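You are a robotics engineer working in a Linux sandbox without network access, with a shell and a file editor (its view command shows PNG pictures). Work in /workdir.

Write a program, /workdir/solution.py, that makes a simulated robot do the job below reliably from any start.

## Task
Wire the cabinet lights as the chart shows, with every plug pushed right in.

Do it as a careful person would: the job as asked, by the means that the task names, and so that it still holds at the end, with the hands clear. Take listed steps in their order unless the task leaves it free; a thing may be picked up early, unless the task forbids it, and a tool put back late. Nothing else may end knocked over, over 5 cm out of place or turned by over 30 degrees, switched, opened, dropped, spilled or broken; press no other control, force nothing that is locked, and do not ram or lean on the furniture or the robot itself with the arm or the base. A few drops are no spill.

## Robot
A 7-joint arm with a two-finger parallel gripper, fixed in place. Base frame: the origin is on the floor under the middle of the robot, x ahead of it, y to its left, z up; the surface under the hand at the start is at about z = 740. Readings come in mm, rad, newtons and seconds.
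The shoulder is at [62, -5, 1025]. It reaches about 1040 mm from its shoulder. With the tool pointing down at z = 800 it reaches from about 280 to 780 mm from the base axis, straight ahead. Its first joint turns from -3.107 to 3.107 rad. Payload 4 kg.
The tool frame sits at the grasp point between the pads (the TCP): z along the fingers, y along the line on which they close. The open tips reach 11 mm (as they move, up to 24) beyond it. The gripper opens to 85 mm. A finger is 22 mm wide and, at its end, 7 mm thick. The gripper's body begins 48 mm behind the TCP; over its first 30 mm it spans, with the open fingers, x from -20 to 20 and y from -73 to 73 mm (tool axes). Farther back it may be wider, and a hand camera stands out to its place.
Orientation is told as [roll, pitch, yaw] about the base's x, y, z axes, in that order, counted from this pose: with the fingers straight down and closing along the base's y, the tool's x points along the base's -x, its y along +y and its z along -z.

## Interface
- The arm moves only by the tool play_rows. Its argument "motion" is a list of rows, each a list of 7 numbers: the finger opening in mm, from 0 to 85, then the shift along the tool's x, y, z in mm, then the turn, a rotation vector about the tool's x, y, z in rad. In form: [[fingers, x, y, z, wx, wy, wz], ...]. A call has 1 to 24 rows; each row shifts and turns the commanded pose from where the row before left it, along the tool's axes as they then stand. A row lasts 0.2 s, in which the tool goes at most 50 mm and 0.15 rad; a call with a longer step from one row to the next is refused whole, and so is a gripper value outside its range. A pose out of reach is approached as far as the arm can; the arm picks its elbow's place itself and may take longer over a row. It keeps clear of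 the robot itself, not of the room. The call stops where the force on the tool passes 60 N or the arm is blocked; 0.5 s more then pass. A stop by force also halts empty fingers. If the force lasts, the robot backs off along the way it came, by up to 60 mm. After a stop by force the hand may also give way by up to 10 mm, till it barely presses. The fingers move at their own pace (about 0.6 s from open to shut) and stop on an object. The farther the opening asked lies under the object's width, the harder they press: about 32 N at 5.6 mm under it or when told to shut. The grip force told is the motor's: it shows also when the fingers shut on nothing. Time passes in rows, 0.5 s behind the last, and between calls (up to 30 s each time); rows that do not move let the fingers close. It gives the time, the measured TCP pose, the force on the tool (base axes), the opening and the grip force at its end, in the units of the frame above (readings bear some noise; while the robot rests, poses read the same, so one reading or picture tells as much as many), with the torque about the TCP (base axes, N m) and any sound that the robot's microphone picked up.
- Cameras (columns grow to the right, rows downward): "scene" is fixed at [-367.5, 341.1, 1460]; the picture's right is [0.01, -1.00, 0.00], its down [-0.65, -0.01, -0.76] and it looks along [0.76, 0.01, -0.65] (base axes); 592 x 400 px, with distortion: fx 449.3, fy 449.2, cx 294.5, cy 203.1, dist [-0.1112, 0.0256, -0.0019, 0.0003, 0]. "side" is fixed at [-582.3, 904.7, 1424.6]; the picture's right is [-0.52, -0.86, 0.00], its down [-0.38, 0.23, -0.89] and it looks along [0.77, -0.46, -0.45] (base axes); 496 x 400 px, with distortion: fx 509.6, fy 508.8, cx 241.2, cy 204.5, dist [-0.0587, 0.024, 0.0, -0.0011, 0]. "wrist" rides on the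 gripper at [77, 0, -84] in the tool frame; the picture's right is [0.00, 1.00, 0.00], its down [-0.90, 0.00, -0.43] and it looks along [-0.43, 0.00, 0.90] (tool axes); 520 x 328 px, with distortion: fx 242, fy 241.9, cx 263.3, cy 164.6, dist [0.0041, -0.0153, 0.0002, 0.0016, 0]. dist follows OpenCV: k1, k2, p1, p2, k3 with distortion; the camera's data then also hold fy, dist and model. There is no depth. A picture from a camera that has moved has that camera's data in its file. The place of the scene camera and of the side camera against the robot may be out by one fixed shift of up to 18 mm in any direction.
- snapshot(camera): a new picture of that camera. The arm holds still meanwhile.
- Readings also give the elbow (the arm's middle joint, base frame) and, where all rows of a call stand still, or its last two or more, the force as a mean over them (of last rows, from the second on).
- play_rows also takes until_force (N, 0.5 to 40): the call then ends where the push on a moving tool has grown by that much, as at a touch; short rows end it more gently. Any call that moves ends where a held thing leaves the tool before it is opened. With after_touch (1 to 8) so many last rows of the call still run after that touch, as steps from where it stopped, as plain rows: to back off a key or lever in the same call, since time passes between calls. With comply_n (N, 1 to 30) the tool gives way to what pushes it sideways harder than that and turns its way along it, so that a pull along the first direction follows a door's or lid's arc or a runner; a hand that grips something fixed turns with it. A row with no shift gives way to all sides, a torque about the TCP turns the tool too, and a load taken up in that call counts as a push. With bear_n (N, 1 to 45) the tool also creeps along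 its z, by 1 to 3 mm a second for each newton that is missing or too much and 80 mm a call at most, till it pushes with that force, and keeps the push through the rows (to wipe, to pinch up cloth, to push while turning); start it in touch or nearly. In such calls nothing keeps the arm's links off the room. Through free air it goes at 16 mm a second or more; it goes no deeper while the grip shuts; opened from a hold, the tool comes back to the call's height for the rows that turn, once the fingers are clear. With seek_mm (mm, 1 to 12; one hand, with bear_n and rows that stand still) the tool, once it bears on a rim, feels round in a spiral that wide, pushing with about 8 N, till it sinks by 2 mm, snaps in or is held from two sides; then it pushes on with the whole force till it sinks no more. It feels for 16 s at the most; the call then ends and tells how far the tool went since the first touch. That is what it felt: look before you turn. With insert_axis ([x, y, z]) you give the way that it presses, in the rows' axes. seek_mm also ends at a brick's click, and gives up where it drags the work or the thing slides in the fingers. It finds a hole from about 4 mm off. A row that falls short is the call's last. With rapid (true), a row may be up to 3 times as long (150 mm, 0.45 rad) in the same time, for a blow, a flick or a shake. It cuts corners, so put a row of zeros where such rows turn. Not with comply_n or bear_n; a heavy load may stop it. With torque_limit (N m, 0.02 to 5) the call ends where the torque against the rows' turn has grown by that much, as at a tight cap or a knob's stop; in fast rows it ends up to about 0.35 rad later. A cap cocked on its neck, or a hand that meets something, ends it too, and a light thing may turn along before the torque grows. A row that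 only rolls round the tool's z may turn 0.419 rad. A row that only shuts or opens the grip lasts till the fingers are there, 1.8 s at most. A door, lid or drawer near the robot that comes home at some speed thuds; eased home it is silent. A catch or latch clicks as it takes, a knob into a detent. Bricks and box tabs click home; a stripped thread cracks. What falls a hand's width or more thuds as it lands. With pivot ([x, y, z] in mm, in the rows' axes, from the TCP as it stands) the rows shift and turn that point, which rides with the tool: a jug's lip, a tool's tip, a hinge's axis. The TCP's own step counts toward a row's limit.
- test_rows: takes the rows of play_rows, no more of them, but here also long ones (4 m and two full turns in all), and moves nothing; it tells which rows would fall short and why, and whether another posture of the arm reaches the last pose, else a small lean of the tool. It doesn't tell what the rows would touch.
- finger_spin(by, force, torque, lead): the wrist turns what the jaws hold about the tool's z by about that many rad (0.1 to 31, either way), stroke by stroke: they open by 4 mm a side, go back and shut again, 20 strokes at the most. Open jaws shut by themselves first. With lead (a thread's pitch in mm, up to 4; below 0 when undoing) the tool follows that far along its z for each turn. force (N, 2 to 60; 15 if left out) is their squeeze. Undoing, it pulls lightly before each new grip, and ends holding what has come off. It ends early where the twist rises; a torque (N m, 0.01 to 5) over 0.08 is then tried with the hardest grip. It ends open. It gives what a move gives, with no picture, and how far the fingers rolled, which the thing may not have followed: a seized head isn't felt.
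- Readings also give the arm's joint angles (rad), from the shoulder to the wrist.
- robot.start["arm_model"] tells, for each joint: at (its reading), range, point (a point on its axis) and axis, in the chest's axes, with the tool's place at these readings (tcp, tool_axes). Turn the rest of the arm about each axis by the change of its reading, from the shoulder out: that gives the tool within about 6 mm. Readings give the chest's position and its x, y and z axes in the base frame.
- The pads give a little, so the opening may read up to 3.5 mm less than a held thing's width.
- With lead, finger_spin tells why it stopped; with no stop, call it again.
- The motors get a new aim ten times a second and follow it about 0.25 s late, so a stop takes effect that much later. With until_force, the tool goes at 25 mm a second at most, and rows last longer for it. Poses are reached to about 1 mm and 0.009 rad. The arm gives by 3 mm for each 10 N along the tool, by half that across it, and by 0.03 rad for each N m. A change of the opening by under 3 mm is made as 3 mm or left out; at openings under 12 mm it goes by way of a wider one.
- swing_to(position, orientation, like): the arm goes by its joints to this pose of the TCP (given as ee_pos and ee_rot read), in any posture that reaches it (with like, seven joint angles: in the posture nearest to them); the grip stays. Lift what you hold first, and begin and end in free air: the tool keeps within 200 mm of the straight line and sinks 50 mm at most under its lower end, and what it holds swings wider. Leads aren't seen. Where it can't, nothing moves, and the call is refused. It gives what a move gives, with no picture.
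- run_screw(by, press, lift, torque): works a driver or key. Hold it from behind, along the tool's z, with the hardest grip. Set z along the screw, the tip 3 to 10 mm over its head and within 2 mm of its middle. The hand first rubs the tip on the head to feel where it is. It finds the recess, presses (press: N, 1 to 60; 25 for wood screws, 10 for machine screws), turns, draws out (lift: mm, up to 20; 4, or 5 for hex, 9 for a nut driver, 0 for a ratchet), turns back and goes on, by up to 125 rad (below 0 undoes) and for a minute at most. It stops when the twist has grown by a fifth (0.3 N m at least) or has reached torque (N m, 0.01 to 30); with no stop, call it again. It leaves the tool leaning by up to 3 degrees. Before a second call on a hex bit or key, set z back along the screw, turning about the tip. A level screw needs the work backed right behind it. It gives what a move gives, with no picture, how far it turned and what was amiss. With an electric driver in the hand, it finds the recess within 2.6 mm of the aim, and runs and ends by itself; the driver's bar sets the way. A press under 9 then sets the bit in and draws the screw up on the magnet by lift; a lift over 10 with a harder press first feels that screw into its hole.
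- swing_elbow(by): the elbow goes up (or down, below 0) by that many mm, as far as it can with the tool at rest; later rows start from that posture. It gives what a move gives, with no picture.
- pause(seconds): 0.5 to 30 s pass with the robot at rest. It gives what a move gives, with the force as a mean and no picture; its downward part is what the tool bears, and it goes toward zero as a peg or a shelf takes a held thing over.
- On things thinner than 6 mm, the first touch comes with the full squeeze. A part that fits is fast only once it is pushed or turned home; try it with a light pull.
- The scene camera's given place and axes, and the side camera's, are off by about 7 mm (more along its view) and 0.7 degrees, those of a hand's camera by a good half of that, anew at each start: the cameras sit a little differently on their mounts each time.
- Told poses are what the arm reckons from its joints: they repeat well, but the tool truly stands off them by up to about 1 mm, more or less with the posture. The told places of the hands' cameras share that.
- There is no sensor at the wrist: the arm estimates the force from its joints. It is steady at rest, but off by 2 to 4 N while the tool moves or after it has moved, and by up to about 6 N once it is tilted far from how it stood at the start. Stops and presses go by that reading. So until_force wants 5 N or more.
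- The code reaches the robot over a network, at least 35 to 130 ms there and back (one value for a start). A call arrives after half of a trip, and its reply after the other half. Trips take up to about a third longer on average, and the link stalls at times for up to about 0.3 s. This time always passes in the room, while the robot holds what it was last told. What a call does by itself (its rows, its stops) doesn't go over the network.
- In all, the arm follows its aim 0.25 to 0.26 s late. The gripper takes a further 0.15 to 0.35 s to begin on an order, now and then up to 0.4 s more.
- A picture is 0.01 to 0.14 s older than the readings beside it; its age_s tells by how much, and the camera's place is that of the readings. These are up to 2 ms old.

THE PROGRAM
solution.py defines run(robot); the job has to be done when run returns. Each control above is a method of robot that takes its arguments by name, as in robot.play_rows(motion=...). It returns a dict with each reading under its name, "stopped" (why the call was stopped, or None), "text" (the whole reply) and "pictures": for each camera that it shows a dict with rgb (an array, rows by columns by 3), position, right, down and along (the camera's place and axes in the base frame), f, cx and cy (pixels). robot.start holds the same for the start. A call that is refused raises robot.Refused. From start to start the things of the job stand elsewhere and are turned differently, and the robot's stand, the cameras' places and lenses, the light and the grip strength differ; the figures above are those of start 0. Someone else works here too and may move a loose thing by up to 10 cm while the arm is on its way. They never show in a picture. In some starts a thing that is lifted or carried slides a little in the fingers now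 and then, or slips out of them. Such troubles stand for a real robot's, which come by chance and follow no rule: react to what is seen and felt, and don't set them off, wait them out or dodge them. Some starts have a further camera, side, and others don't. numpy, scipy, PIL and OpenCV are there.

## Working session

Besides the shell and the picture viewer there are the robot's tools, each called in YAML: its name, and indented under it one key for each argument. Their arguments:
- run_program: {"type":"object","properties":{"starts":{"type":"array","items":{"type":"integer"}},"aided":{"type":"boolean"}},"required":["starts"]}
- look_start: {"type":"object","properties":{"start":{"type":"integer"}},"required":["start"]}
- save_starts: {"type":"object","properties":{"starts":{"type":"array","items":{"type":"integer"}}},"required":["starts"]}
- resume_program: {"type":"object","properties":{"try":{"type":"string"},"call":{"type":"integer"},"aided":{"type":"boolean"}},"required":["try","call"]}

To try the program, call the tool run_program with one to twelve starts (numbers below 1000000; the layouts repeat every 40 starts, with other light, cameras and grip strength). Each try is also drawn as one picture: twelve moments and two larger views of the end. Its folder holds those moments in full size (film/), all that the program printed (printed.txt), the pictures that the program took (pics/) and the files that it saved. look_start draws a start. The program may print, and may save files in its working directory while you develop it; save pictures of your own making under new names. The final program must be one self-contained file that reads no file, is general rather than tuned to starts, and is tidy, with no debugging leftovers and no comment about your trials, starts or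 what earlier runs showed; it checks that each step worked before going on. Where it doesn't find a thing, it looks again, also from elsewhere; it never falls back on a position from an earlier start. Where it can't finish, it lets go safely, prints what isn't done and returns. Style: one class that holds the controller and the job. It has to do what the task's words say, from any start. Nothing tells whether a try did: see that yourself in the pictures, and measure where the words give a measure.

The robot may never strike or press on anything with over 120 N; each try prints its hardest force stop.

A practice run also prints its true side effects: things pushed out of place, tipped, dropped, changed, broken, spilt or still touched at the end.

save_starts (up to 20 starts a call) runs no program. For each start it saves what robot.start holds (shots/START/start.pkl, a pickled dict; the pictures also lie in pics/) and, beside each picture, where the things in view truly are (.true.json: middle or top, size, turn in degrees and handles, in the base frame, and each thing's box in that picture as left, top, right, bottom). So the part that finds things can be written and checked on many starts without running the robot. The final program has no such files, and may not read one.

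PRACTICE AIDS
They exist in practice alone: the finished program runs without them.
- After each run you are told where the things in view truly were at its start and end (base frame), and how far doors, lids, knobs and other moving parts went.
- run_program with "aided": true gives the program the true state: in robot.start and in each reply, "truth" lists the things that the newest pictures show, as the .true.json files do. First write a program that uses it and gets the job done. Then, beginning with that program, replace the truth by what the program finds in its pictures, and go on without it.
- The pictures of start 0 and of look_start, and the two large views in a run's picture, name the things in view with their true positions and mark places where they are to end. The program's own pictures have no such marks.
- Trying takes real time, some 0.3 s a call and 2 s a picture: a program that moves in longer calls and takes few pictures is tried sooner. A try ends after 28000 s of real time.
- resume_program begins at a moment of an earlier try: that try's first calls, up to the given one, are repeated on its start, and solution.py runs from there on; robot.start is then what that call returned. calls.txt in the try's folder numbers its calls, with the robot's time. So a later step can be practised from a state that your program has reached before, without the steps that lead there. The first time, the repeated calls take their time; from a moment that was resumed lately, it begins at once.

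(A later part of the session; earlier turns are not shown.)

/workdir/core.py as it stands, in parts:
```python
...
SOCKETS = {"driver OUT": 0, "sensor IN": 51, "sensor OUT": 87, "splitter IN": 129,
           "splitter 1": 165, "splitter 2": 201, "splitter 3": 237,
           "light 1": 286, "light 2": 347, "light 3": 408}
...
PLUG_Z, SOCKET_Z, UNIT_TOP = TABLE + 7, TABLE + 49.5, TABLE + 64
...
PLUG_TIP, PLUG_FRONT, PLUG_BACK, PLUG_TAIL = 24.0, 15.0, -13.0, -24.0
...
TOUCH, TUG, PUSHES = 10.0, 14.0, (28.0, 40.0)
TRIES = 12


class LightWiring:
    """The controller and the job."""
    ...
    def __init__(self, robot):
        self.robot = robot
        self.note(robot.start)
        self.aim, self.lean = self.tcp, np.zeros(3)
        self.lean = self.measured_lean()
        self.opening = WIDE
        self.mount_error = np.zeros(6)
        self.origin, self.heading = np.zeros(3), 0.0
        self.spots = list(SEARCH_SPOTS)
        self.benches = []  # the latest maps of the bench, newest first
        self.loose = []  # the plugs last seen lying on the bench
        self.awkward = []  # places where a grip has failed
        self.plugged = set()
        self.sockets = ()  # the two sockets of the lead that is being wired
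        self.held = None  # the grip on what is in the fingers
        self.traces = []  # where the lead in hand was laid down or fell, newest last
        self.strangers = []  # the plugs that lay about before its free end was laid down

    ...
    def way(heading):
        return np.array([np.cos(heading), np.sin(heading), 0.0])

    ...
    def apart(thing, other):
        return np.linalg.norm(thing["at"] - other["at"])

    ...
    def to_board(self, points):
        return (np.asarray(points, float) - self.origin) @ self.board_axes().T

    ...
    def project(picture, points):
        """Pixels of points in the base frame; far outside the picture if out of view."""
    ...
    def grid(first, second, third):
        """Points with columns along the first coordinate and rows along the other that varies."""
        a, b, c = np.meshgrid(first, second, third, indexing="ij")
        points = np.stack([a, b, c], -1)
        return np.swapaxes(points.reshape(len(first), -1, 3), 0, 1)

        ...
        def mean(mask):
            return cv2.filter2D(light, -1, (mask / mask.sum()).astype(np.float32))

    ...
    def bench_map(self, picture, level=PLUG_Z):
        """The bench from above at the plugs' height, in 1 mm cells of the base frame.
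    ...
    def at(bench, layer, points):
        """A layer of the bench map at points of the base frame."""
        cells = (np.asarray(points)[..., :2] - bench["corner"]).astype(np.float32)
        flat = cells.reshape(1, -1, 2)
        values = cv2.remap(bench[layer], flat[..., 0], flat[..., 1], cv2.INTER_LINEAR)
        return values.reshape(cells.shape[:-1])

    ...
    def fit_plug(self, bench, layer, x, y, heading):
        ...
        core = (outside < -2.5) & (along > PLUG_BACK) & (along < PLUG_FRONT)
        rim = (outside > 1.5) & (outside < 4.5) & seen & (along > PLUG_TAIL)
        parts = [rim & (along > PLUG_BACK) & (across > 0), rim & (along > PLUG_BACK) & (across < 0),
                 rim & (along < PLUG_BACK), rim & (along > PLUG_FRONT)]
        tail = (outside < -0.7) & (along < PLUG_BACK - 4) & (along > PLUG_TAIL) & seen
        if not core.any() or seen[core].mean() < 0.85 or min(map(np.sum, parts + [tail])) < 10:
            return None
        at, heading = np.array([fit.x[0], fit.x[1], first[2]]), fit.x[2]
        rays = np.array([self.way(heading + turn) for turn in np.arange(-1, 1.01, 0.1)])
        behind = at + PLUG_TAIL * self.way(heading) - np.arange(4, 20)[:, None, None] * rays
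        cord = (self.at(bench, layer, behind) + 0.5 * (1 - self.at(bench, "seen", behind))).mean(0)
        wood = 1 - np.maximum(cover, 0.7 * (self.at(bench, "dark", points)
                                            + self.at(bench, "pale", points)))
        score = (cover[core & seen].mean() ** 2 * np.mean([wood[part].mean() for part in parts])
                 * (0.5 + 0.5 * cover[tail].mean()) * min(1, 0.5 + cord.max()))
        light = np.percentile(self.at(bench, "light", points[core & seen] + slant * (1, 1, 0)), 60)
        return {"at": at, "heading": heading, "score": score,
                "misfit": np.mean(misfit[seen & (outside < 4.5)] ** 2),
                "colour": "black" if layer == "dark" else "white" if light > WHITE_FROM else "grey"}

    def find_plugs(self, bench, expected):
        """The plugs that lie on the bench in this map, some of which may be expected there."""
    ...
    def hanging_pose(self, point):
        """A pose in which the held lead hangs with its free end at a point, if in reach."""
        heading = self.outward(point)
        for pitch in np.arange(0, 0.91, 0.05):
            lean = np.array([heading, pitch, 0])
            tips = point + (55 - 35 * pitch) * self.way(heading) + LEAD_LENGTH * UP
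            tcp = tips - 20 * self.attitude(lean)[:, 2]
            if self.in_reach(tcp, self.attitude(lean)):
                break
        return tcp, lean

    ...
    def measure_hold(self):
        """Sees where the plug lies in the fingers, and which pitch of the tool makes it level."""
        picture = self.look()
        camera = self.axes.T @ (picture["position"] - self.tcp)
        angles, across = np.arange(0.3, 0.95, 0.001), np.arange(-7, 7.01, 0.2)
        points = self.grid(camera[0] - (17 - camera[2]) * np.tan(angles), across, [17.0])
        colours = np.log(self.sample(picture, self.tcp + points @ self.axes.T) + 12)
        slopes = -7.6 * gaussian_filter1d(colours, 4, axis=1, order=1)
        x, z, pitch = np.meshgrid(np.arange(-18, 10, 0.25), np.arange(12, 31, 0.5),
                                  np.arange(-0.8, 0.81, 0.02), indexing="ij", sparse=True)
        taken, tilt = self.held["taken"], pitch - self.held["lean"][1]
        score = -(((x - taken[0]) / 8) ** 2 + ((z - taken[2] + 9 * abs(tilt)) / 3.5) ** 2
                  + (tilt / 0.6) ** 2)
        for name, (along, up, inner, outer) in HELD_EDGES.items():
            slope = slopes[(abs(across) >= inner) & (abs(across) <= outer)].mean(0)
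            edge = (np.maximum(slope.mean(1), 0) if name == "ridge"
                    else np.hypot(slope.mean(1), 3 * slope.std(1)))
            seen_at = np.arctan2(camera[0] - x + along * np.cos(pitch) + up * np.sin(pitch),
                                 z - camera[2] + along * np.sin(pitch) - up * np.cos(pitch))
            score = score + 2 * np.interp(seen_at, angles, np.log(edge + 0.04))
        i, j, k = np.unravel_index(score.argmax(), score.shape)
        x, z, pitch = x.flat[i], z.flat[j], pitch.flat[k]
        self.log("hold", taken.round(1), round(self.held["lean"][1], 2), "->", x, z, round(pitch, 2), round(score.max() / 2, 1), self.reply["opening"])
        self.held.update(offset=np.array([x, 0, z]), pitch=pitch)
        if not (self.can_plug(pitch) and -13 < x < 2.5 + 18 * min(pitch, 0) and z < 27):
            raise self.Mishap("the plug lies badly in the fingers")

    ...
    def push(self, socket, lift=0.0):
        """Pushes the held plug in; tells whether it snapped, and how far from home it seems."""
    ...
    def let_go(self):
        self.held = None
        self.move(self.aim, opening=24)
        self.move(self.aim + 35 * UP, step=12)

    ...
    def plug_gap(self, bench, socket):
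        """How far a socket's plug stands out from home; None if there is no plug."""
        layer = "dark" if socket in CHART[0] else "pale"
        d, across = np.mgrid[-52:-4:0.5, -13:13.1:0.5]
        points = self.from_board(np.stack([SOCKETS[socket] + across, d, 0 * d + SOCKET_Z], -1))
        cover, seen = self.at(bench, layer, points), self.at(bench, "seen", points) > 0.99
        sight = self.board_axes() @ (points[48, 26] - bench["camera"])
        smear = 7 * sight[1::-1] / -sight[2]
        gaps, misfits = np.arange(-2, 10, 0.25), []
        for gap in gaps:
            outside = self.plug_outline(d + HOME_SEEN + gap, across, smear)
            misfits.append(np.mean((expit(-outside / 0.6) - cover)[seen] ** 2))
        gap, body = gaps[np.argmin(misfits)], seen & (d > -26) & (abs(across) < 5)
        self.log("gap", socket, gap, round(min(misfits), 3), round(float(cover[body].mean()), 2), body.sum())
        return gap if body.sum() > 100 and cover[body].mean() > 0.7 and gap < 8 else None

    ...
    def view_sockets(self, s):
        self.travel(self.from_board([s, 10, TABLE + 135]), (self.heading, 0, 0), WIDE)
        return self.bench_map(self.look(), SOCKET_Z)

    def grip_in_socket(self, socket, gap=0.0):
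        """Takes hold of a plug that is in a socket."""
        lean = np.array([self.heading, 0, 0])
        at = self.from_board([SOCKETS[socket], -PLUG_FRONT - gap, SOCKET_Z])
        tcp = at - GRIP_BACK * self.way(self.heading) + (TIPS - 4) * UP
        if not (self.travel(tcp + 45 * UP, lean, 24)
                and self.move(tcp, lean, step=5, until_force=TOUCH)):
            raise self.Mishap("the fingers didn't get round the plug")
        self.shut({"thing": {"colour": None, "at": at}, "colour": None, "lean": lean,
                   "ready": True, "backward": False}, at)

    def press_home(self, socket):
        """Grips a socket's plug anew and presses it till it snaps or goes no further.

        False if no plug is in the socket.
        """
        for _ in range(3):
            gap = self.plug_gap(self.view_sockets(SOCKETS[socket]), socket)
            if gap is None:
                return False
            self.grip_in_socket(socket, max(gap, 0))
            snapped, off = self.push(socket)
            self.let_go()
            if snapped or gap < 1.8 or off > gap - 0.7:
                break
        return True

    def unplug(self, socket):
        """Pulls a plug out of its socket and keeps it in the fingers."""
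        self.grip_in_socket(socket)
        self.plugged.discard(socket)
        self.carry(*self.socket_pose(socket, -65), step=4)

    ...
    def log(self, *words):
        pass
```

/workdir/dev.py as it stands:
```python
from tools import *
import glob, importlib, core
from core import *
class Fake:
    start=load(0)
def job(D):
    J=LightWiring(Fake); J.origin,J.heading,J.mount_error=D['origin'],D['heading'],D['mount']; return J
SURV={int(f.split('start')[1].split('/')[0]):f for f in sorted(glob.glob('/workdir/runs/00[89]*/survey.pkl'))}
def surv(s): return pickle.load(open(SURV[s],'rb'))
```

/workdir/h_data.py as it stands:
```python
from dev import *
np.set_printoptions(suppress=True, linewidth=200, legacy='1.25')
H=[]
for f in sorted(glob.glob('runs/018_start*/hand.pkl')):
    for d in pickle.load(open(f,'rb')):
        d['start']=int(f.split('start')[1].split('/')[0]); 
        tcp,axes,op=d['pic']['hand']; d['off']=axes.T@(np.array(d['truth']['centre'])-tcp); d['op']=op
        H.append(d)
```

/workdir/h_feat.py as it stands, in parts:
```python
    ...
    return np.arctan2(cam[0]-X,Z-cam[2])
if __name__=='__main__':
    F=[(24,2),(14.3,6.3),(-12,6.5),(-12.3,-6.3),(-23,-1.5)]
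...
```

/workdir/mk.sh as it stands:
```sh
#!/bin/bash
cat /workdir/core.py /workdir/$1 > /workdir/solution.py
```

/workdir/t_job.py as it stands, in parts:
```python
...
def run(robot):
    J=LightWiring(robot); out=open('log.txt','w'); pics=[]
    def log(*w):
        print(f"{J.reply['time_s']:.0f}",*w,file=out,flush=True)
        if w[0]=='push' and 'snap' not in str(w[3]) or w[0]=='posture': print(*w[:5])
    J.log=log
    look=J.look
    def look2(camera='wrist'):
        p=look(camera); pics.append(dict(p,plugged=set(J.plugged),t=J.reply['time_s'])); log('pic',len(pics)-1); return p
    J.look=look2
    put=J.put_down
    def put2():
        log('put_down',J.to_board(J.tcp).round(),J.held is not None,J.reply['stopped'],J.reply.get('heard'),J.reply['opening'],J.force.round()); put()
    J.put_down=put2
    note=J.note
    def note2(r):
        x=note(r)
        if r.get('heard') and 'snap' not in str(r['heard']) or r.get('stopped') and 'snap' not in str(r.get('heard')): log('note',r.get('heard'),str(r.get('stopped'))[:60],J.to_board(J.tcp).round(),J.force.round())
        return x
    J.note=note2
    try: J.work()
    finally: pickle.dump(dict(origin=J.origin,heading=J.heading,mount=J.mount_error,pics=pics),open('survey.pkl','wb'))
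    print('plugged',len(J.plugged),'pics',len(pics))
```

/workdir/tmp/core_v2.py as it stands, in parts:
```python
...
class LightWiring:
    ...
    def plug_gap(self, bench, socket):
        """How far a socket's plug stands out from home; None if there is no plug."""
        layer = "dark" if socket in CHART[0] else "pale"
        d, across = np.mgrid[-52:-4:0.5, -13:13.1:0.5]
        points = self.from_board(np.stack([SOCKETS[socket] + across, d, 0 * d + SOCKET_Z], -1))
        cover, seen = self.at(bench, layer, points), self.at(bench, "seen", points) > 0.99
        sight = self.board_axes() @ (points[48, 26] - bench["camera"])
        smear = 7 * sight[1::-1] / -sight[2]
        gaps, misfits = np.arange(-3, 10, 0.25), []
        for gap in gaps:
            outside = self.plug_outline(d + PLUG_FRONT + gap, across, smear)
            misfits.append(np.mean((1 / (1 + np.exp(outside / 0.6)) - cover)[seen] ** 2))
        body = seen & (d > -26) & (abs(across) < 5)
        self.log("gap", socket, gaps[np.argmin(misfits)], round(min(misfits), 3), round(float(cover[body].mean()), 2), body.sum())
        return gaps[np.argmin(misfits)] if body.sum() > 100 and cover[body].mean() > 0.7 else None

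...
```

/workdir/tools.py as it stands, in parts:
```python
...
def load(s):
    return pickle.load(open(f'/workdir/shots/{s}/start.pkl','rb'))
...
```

View /workdir/tmp/a.png

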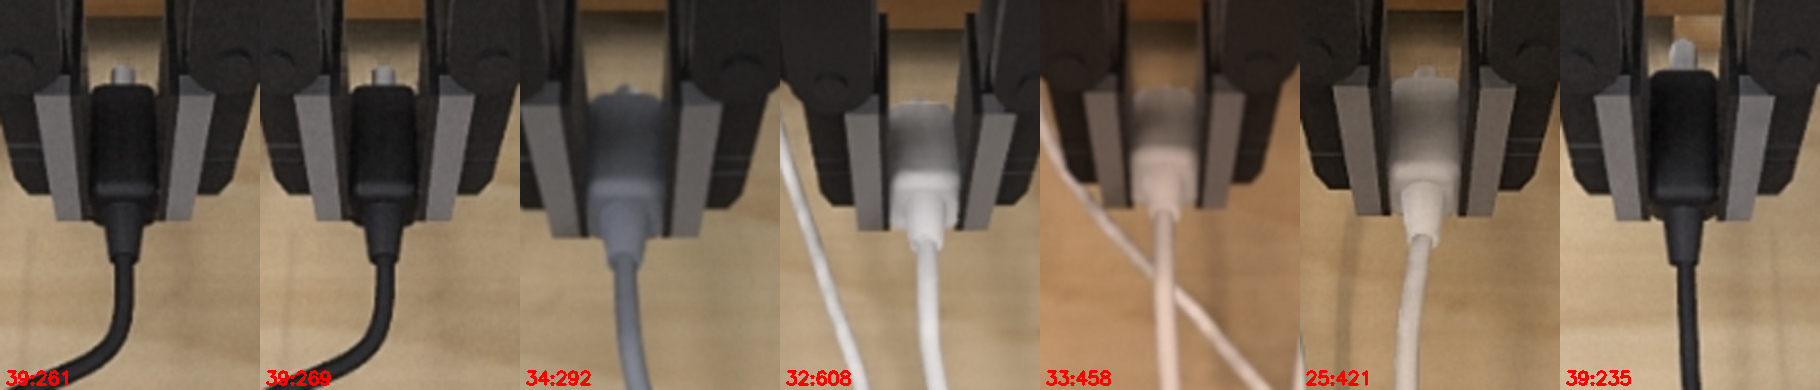

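View /workdir/tmp/b.png

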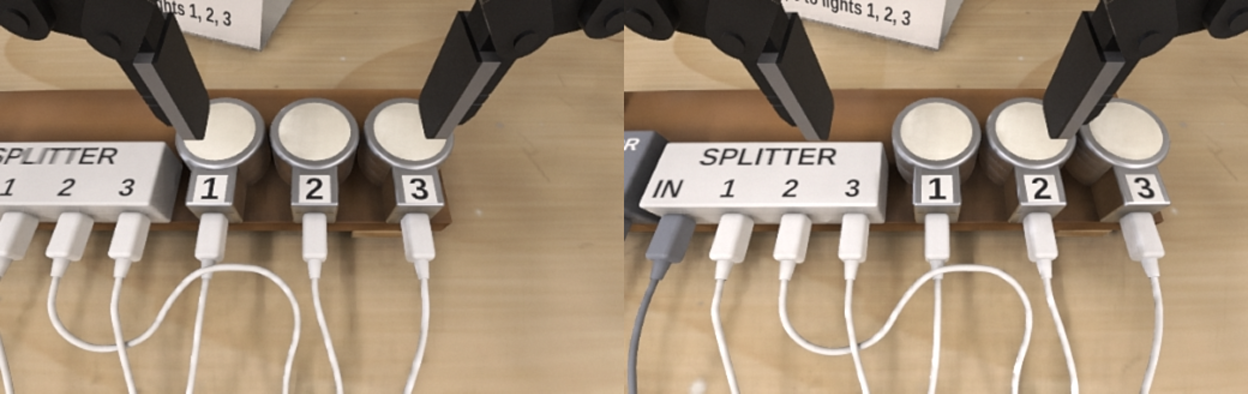

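```bash
cd /workdir && python3 - <<'E'
s=open('core.py').read()
def rep(a,b):
    global s
    assert s.count(a)==1,(s.count(a),a)
    s=s.replace(a,b)
rep("for pitch in np.arange(0, 0.91, 0.05):","for pitch in np.arange(0.35, 0.91, 0.05):")
rep("""        rays = np.array([self.way(heading + turn) for turn in np.arange(-1, 1.01, 0.1)])
""","""        bends = np.arange(-2.2, 2.21, 0.1)
        rays = np.array([self.way(heading + bend) for bend in bends])
""")
rep("""        cord = (self.at(bench, layer, behind) + 0.5 * (1 - self.at(bench, "seen", behind))).mean(0)
""","""        cord = (self.at(bench, layer, behind) + 0.5 * (1 - self.at(bench, "seen", behind))).mean(0)
        cord *= np.interp(abs(bends), (1, 2.2), (1, 0.5))
""")
rep("""                  + (tilt / 0.6) ** 2)
""","""                  + (tilt / 0.6) ** 2 + TILT_K * np.clip(abs(tilt) / 0.1 - 1, 0, 1))
""")
rep("TRIES = 12\n","TRIES = 12\nTILT_K = 1.0\n")
rep("if body.sum() > 100 and cover[body].mean() > 0.7 and gap < 8 else None","if body.sum() > 100 and cover[body].mean() > 0.7 else None")
rep("seen & (d > -26) & (abs(across) < 5)","seen & (abs(d + 18) < 8) & (abs(across) < 5)")
rep("def grip_in_socket(self, socket, gap=0.0):","def grip_in_socket(self, socket):")
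rep("-PLUG_FRONT - gap, SOCKET_Z])","-PLUG_FRONT, SOCKET_Z])")
a=s.index("    def press_home(self, socket):"); b=s.index("    def unplug(self, socket):")
s=s[:a]+'''    def press_home(self, socket):
        """Grips a socket's plug anew and presses it in straight; False if no plug is there."""
        if self.plug_gap(self.view_sockets(SOCKETS[socket]), socket) is None:
            return False
        try:
            self.grip_in_socket(socket)
            self.push(socket)
        except self.Mishap as mishap:
            print(f"{socket}: {mishap}")
        self.let_go()
        return True

'''+s[b:]
open('core.py','w').write(s)
E
cat > h_chk2.py <<'E'
from h_data import *
import re
def est(pic,taken,p0,K):
    core.TILT_K=K
    J=LightWiring(Fake); J.tcp,J.axes,_=pic['hand']; J.look=lambda: pic; J.held=dict(taken=np.array(taken),offset=np.array(taken),pitch=p0,lean=(0,p0,0))
    try: J.measure_hold()
    except J.Mishap: pass
    return J.held['offset'][0],J.held['offset'][2],round(J.held['pitch'],2)
for K in (0,1,2):
    o=np.array([np.array(est(d['pic'],[-4,0,d['off'][2]+.5+9*abs(d['pitch'])],0.,K))-(d['off'][0],d['off'][2],d['pitch']) for d in H])
    print(K,np.percentile(abs(o),[90,100],axis=0).round(2).tolist())
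n=0
for f in sorted(glob.glob('runs/019_start*/log.txt')+glob.glob('runs/02[03]_start*/log.txt')):
    L=open(f).read().splitlines(); D=pickle.load(open(f.replace('log.txt','survey.pkl'),'rb'))
    for i,l in enumerate(L):
        w=l.split()
        if w[1]=='grasp': p0=float(l.split('[')[2].split(']')[0].split()[1])
        if w[1]=='shut': taken=[float(x) for x in l.split('[')[1].split(']')[0].split()]
        if w[1]=='hold':
            pic=D['pics'][int(L[i-1].split()[2])]; n+=1
            e=[est(pic,taken,p0,K) for K in (0,1,2)]
            if max(abs(e[0][2]-x[2]) for x in e)>0.07:
                nxt=[m for m in L[i:i+8] if ' push ' in m]
                print(f.split('/')[1],w[0],p0,e,'logged',l.split('->')[1].split()[:3],'snap' in nxt[0] if nxt else None)
print(n)
E
python3 h_chk2.py
```

```text
Traceback (most recent call last):
  File "/workdir/h_chk2.py", line 10, in <module>
    o=np.array([np.array(est(d['pic'],[-4,0,d['off'][2]+.5+9*abs(d['pitch'])],0.,K))-(d['off'][0],d['off'][2],d['pitch']) for d in H])
                         ~~~^^^^^^^^^^^^^^^^^^^^^^^^^^^^^^^^^^^^^^^^^^^^^^^^^^^^^^^
  File "/workdir/h_chk2.py", line 6, in est
    try: J.measure_hold()
         ~~~~~~~~~~~~~~^^
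  File "/workdir/core.py", line 937, in measure_hold
    if not (self.can_plug(pitch) and -13 < x < 2.5 + 18 * min(pitch, 0) and z < 27):
            ~~~~~~~~~~~~~^^^^^^^
  File "/workdir/core.py", line 655, in can_plug
    poses = self.from_board([(SOCKETS[name], d, SOCKET_Z + 20)
  File "/workdir/core.py", line 107, in from_board
    return self.origin + np.asarray(points, float) @ self.board_axes()
                         ~~~~~~~~~~~~~~~~~~~~~~~~~~^~~~~~~~~~~~~~~~~~~
ValueError: matmul: Input operand 1 has a mismatch in its core dimension 0, with gufunc signature (n?,k),(k,m?)->(n?,m?) (size 3 is different from 0)
```

```bash
cd /workdir && sed -i 's/        self.sockets = ()  # the two/        self.sockets = CHART[0][1:]  # the two/' core.py && python3 h_chk2.py
```

```text
0 [[1.38, 0.82, 0.03], [3.27, 2.38, 0.25]]
1 [[1.56, 1.09, 0.04], [3.27, 3.16, 0.25]]
2 [[1.63, 1.37, 0.05], [3.27, 3.16, 0.25]]
020_start52 397 0.0 [(-4.75, 20.0, -0.2), (-3.75, 18.5, -0.16), (-3.5, 18.0, -0.12)] logged ['-5.5', '21.0', '-0.22'] False
020_start52 410 0.0 [(-4.75, 20.0, -0.18), (-4.0, 19.0, -0.14), (-3.75, 18.5, -0.1)] logged ['-5.75', '21.5', '-0.22'] False
020_start61 447 0.0 [(-5.75, 13.5, -0.44), (-4.5, 19.0, -0.02), (-4.5, 19.0, -0.02)] logged ['-4.5', '19.0', '-0.02'] True
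023_start39 261 0.0 [(-3.0, 16.0, 0.36), (-3.75, 20.5, 0.0), (-3.75, 20.5, 0.0)] logged ['-3.0', '16.0', '0.36'] False
023_start39 781 0.0 [(-3.0, 17.0, -0.18), (-2.75, 16.5, -0.16), (-4.5, 20.5, 0.04)] logged ['-3.0', '17.0', '-0.18'] True
424
```

```bash
cd /workdir && python3 - <<'E'
s=open('core.py').read()
s=s.replace("""                  + (tilt / 0.6) ** 2 + TILT_K * np.clip(abs(tilt) / 0.1 - 1, 0, 1))
""","""                  + (tilt / 0.6) ** 2 + TILT_K * abs(tilt))
""")
open('core.py','w').write(s)
E
sed -i 's/for K in (0,1,2)/for K in (0,3,4.5)/g' h_chk2.py; python3 h_chk2.py
```

```text
0 [[1.38, 0.82, 0.03], [3.27, 2.38, 0.25]]
3 [[1.4, 0.94, 0.03], [3.27, 2.16, 0.12]]
4.5 [[1.44, 1.0, 0.03], [3.27, 2.16, 0.12]]
020_start53 338 0.0 [(-3.75, 19.5, 0.08), (-4.5, 21.0, 0.0), (-4.5, 21.0, 0.0)] logged ['-4.5', '20.5', '0.08'] True
020_start61 447 0.0 [(-5.75, 13.5, -0.44), (-4.5, 19.0, -0.02), (-4.5, 19.0, -0.02)] logged ['-4.5', '19.0', '-0.02'] True
023_start25 214 0.2 [(-3.5, 20.0, 0.28), (-4.25, 20.5, 0.22), (-5.0, 21.5, 0.2)] logged ['-3.5', '20.0', '0.28'] True
023_start39 261 0.0 [(-3.0, 16.0, 0.36), (-3.75, 20.5, 0.0), (-3.75, 20.5, 0.0)] logged ['-3.0', '16.0', '0.36'] False
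424
```

```bash
cd /workdir && sed -i 's/TILT_K \* abs(tilt)/3 * abs(tilt)/; /^TILT_K/d' core.py && cat > e_cmp.py <<'E'
from dev import *
import sys, importlib.util, multiprocessing as mp
spec=importlib.util.spec_from_file_location('old','tmp/core_v4.py'); old=importlib.util.module_from_spec(spec); spec.loader.exec_module(old)
cv2.setNumThreads(1)
def one(f):
    L=open(f).read().splitlines(); D=pickle.load(open(f.replace('log.txt','survey.pkl'),'rb')); out=[]; n=0
    J=job(D); O=old.LightWiring(Fake); O.origin,O.heading=J.origin,J.heading
    for i,l in enumerate(L):
        if l.split()[1]!='survey': continue
        k=int(L[i-1].split()[2]); p=D['pics'][k]; J.plugged=p['plugged']; b=J.bench_map(p)
        A,B=O.find_plugs(b),J.find_plugs(b,[]); n+=len(B)
        for q in B:
            m=[a for a in A if J.apart(a,q)<12]; a=m[0] if m else None
            if a is None or q['score']-a['score']>.12 or np.cos(a['heading']-q['heading'])<.8:
                out.append((f.split('/')[1],k,q['colour'],J.to_board(q['at'])[:2].round().tolist(),round(float(q['score']),2),None if a is None else round(float(a['score']),2),None if a is None else bool(np.cos(a['heading']-q['heading'])>0),p,q))
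    return n,out
if __name__=='__main__':
    with mp.Pool(8) as P: R=P.map(one,sorted(glob.glob('runs/02[03]_start*/log.txt')))
    out=[o for n,r in R for o in r]; print(sum(n for n,r in R),len(out))
    ims=[]; J=LightWiring(Fake)
    for o in out:
        p,q=o[-2:]; u,v=J.project(p,q['at']); tip=J.project(p,q['at']+30*J.way(q['heading']))
        im=p['rgb'].copy(); cv2.circle(im,tuple(int(x) for x in tip),2,(255,0,0),-1)
        im=cv2.resize(cv2.getRectSubPix(im,(90,90),(float(u),float(v))),(150,150))
        cv2.putText(im,f"{o[2][0]} {o[5]}>{o[4]}",(2,12),0,.45,(255,255,0),1); cv2.putText(im,f"{o[0][9:]}:{o[1]}",(2,146),0,.4,(255,255,0),1); ims.append(im)
    grid(ims[:72],12,'tmp/a.png',1)
E
nproc; time python3 e_cmp.py
```

```text
2
Still running in the background as job /tmp/bash_jobs.1000/ab1905601d0e (pid 5665).
```

View /workdir/tmp/a.png

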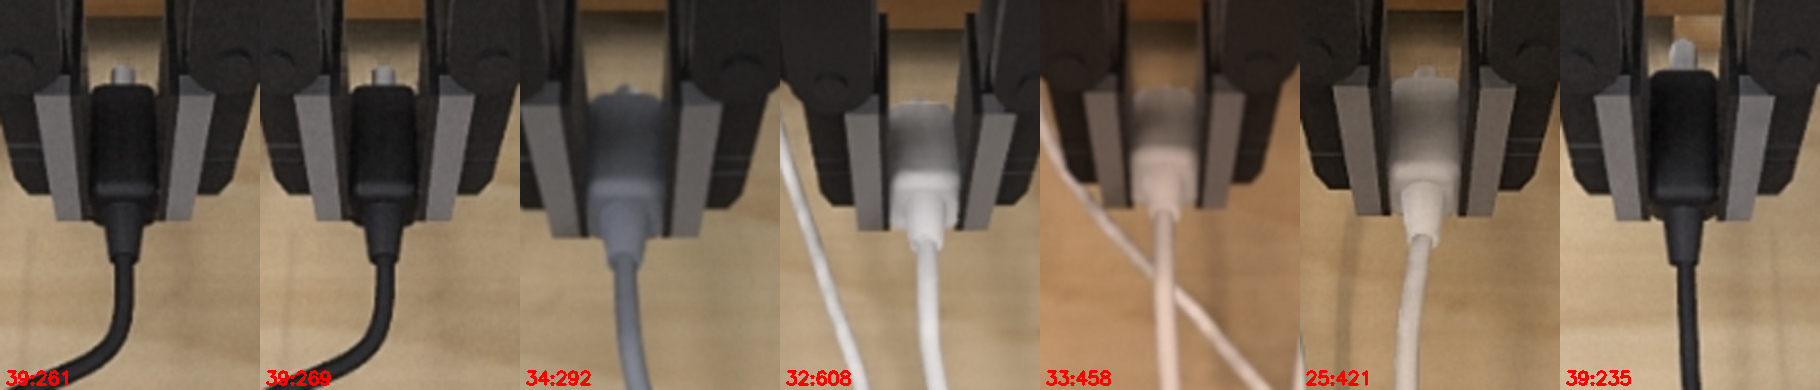

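```bash
cat /tmp/bash_jobs.1000/ab1905601d0e/stdout /tmp/bash_jobs.1000/ab1905601d0e/stderr | tail -6
```

```text
2
1485 16

real	11m57.303s
user	22m48.311s
sys	0m17.874s
```

View /workdir/tmp/a.png

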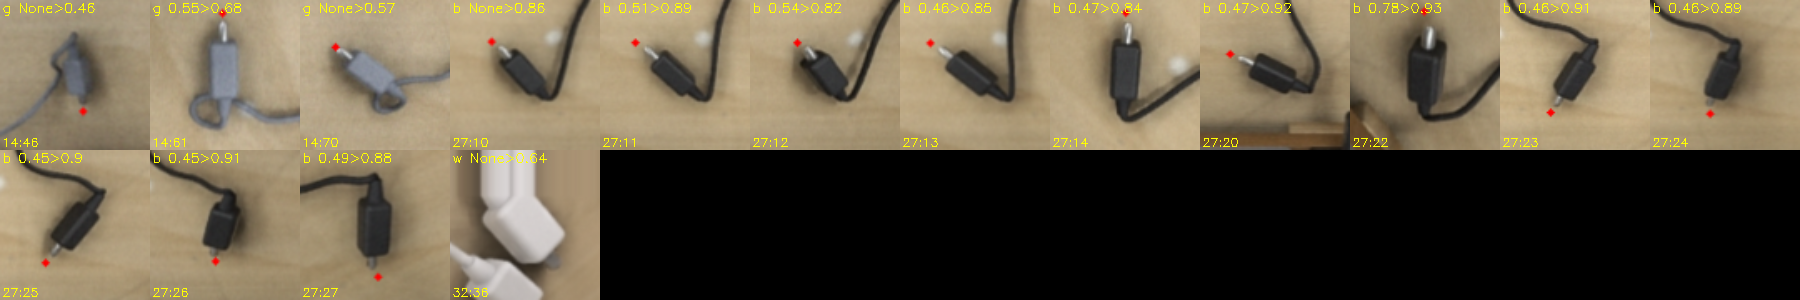

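```bash
cd /workdir && cp core.py tmp/core_v6.py && ./mk.sh t_job.py && python3 -c "import solution"
```

```text
(no output)
```

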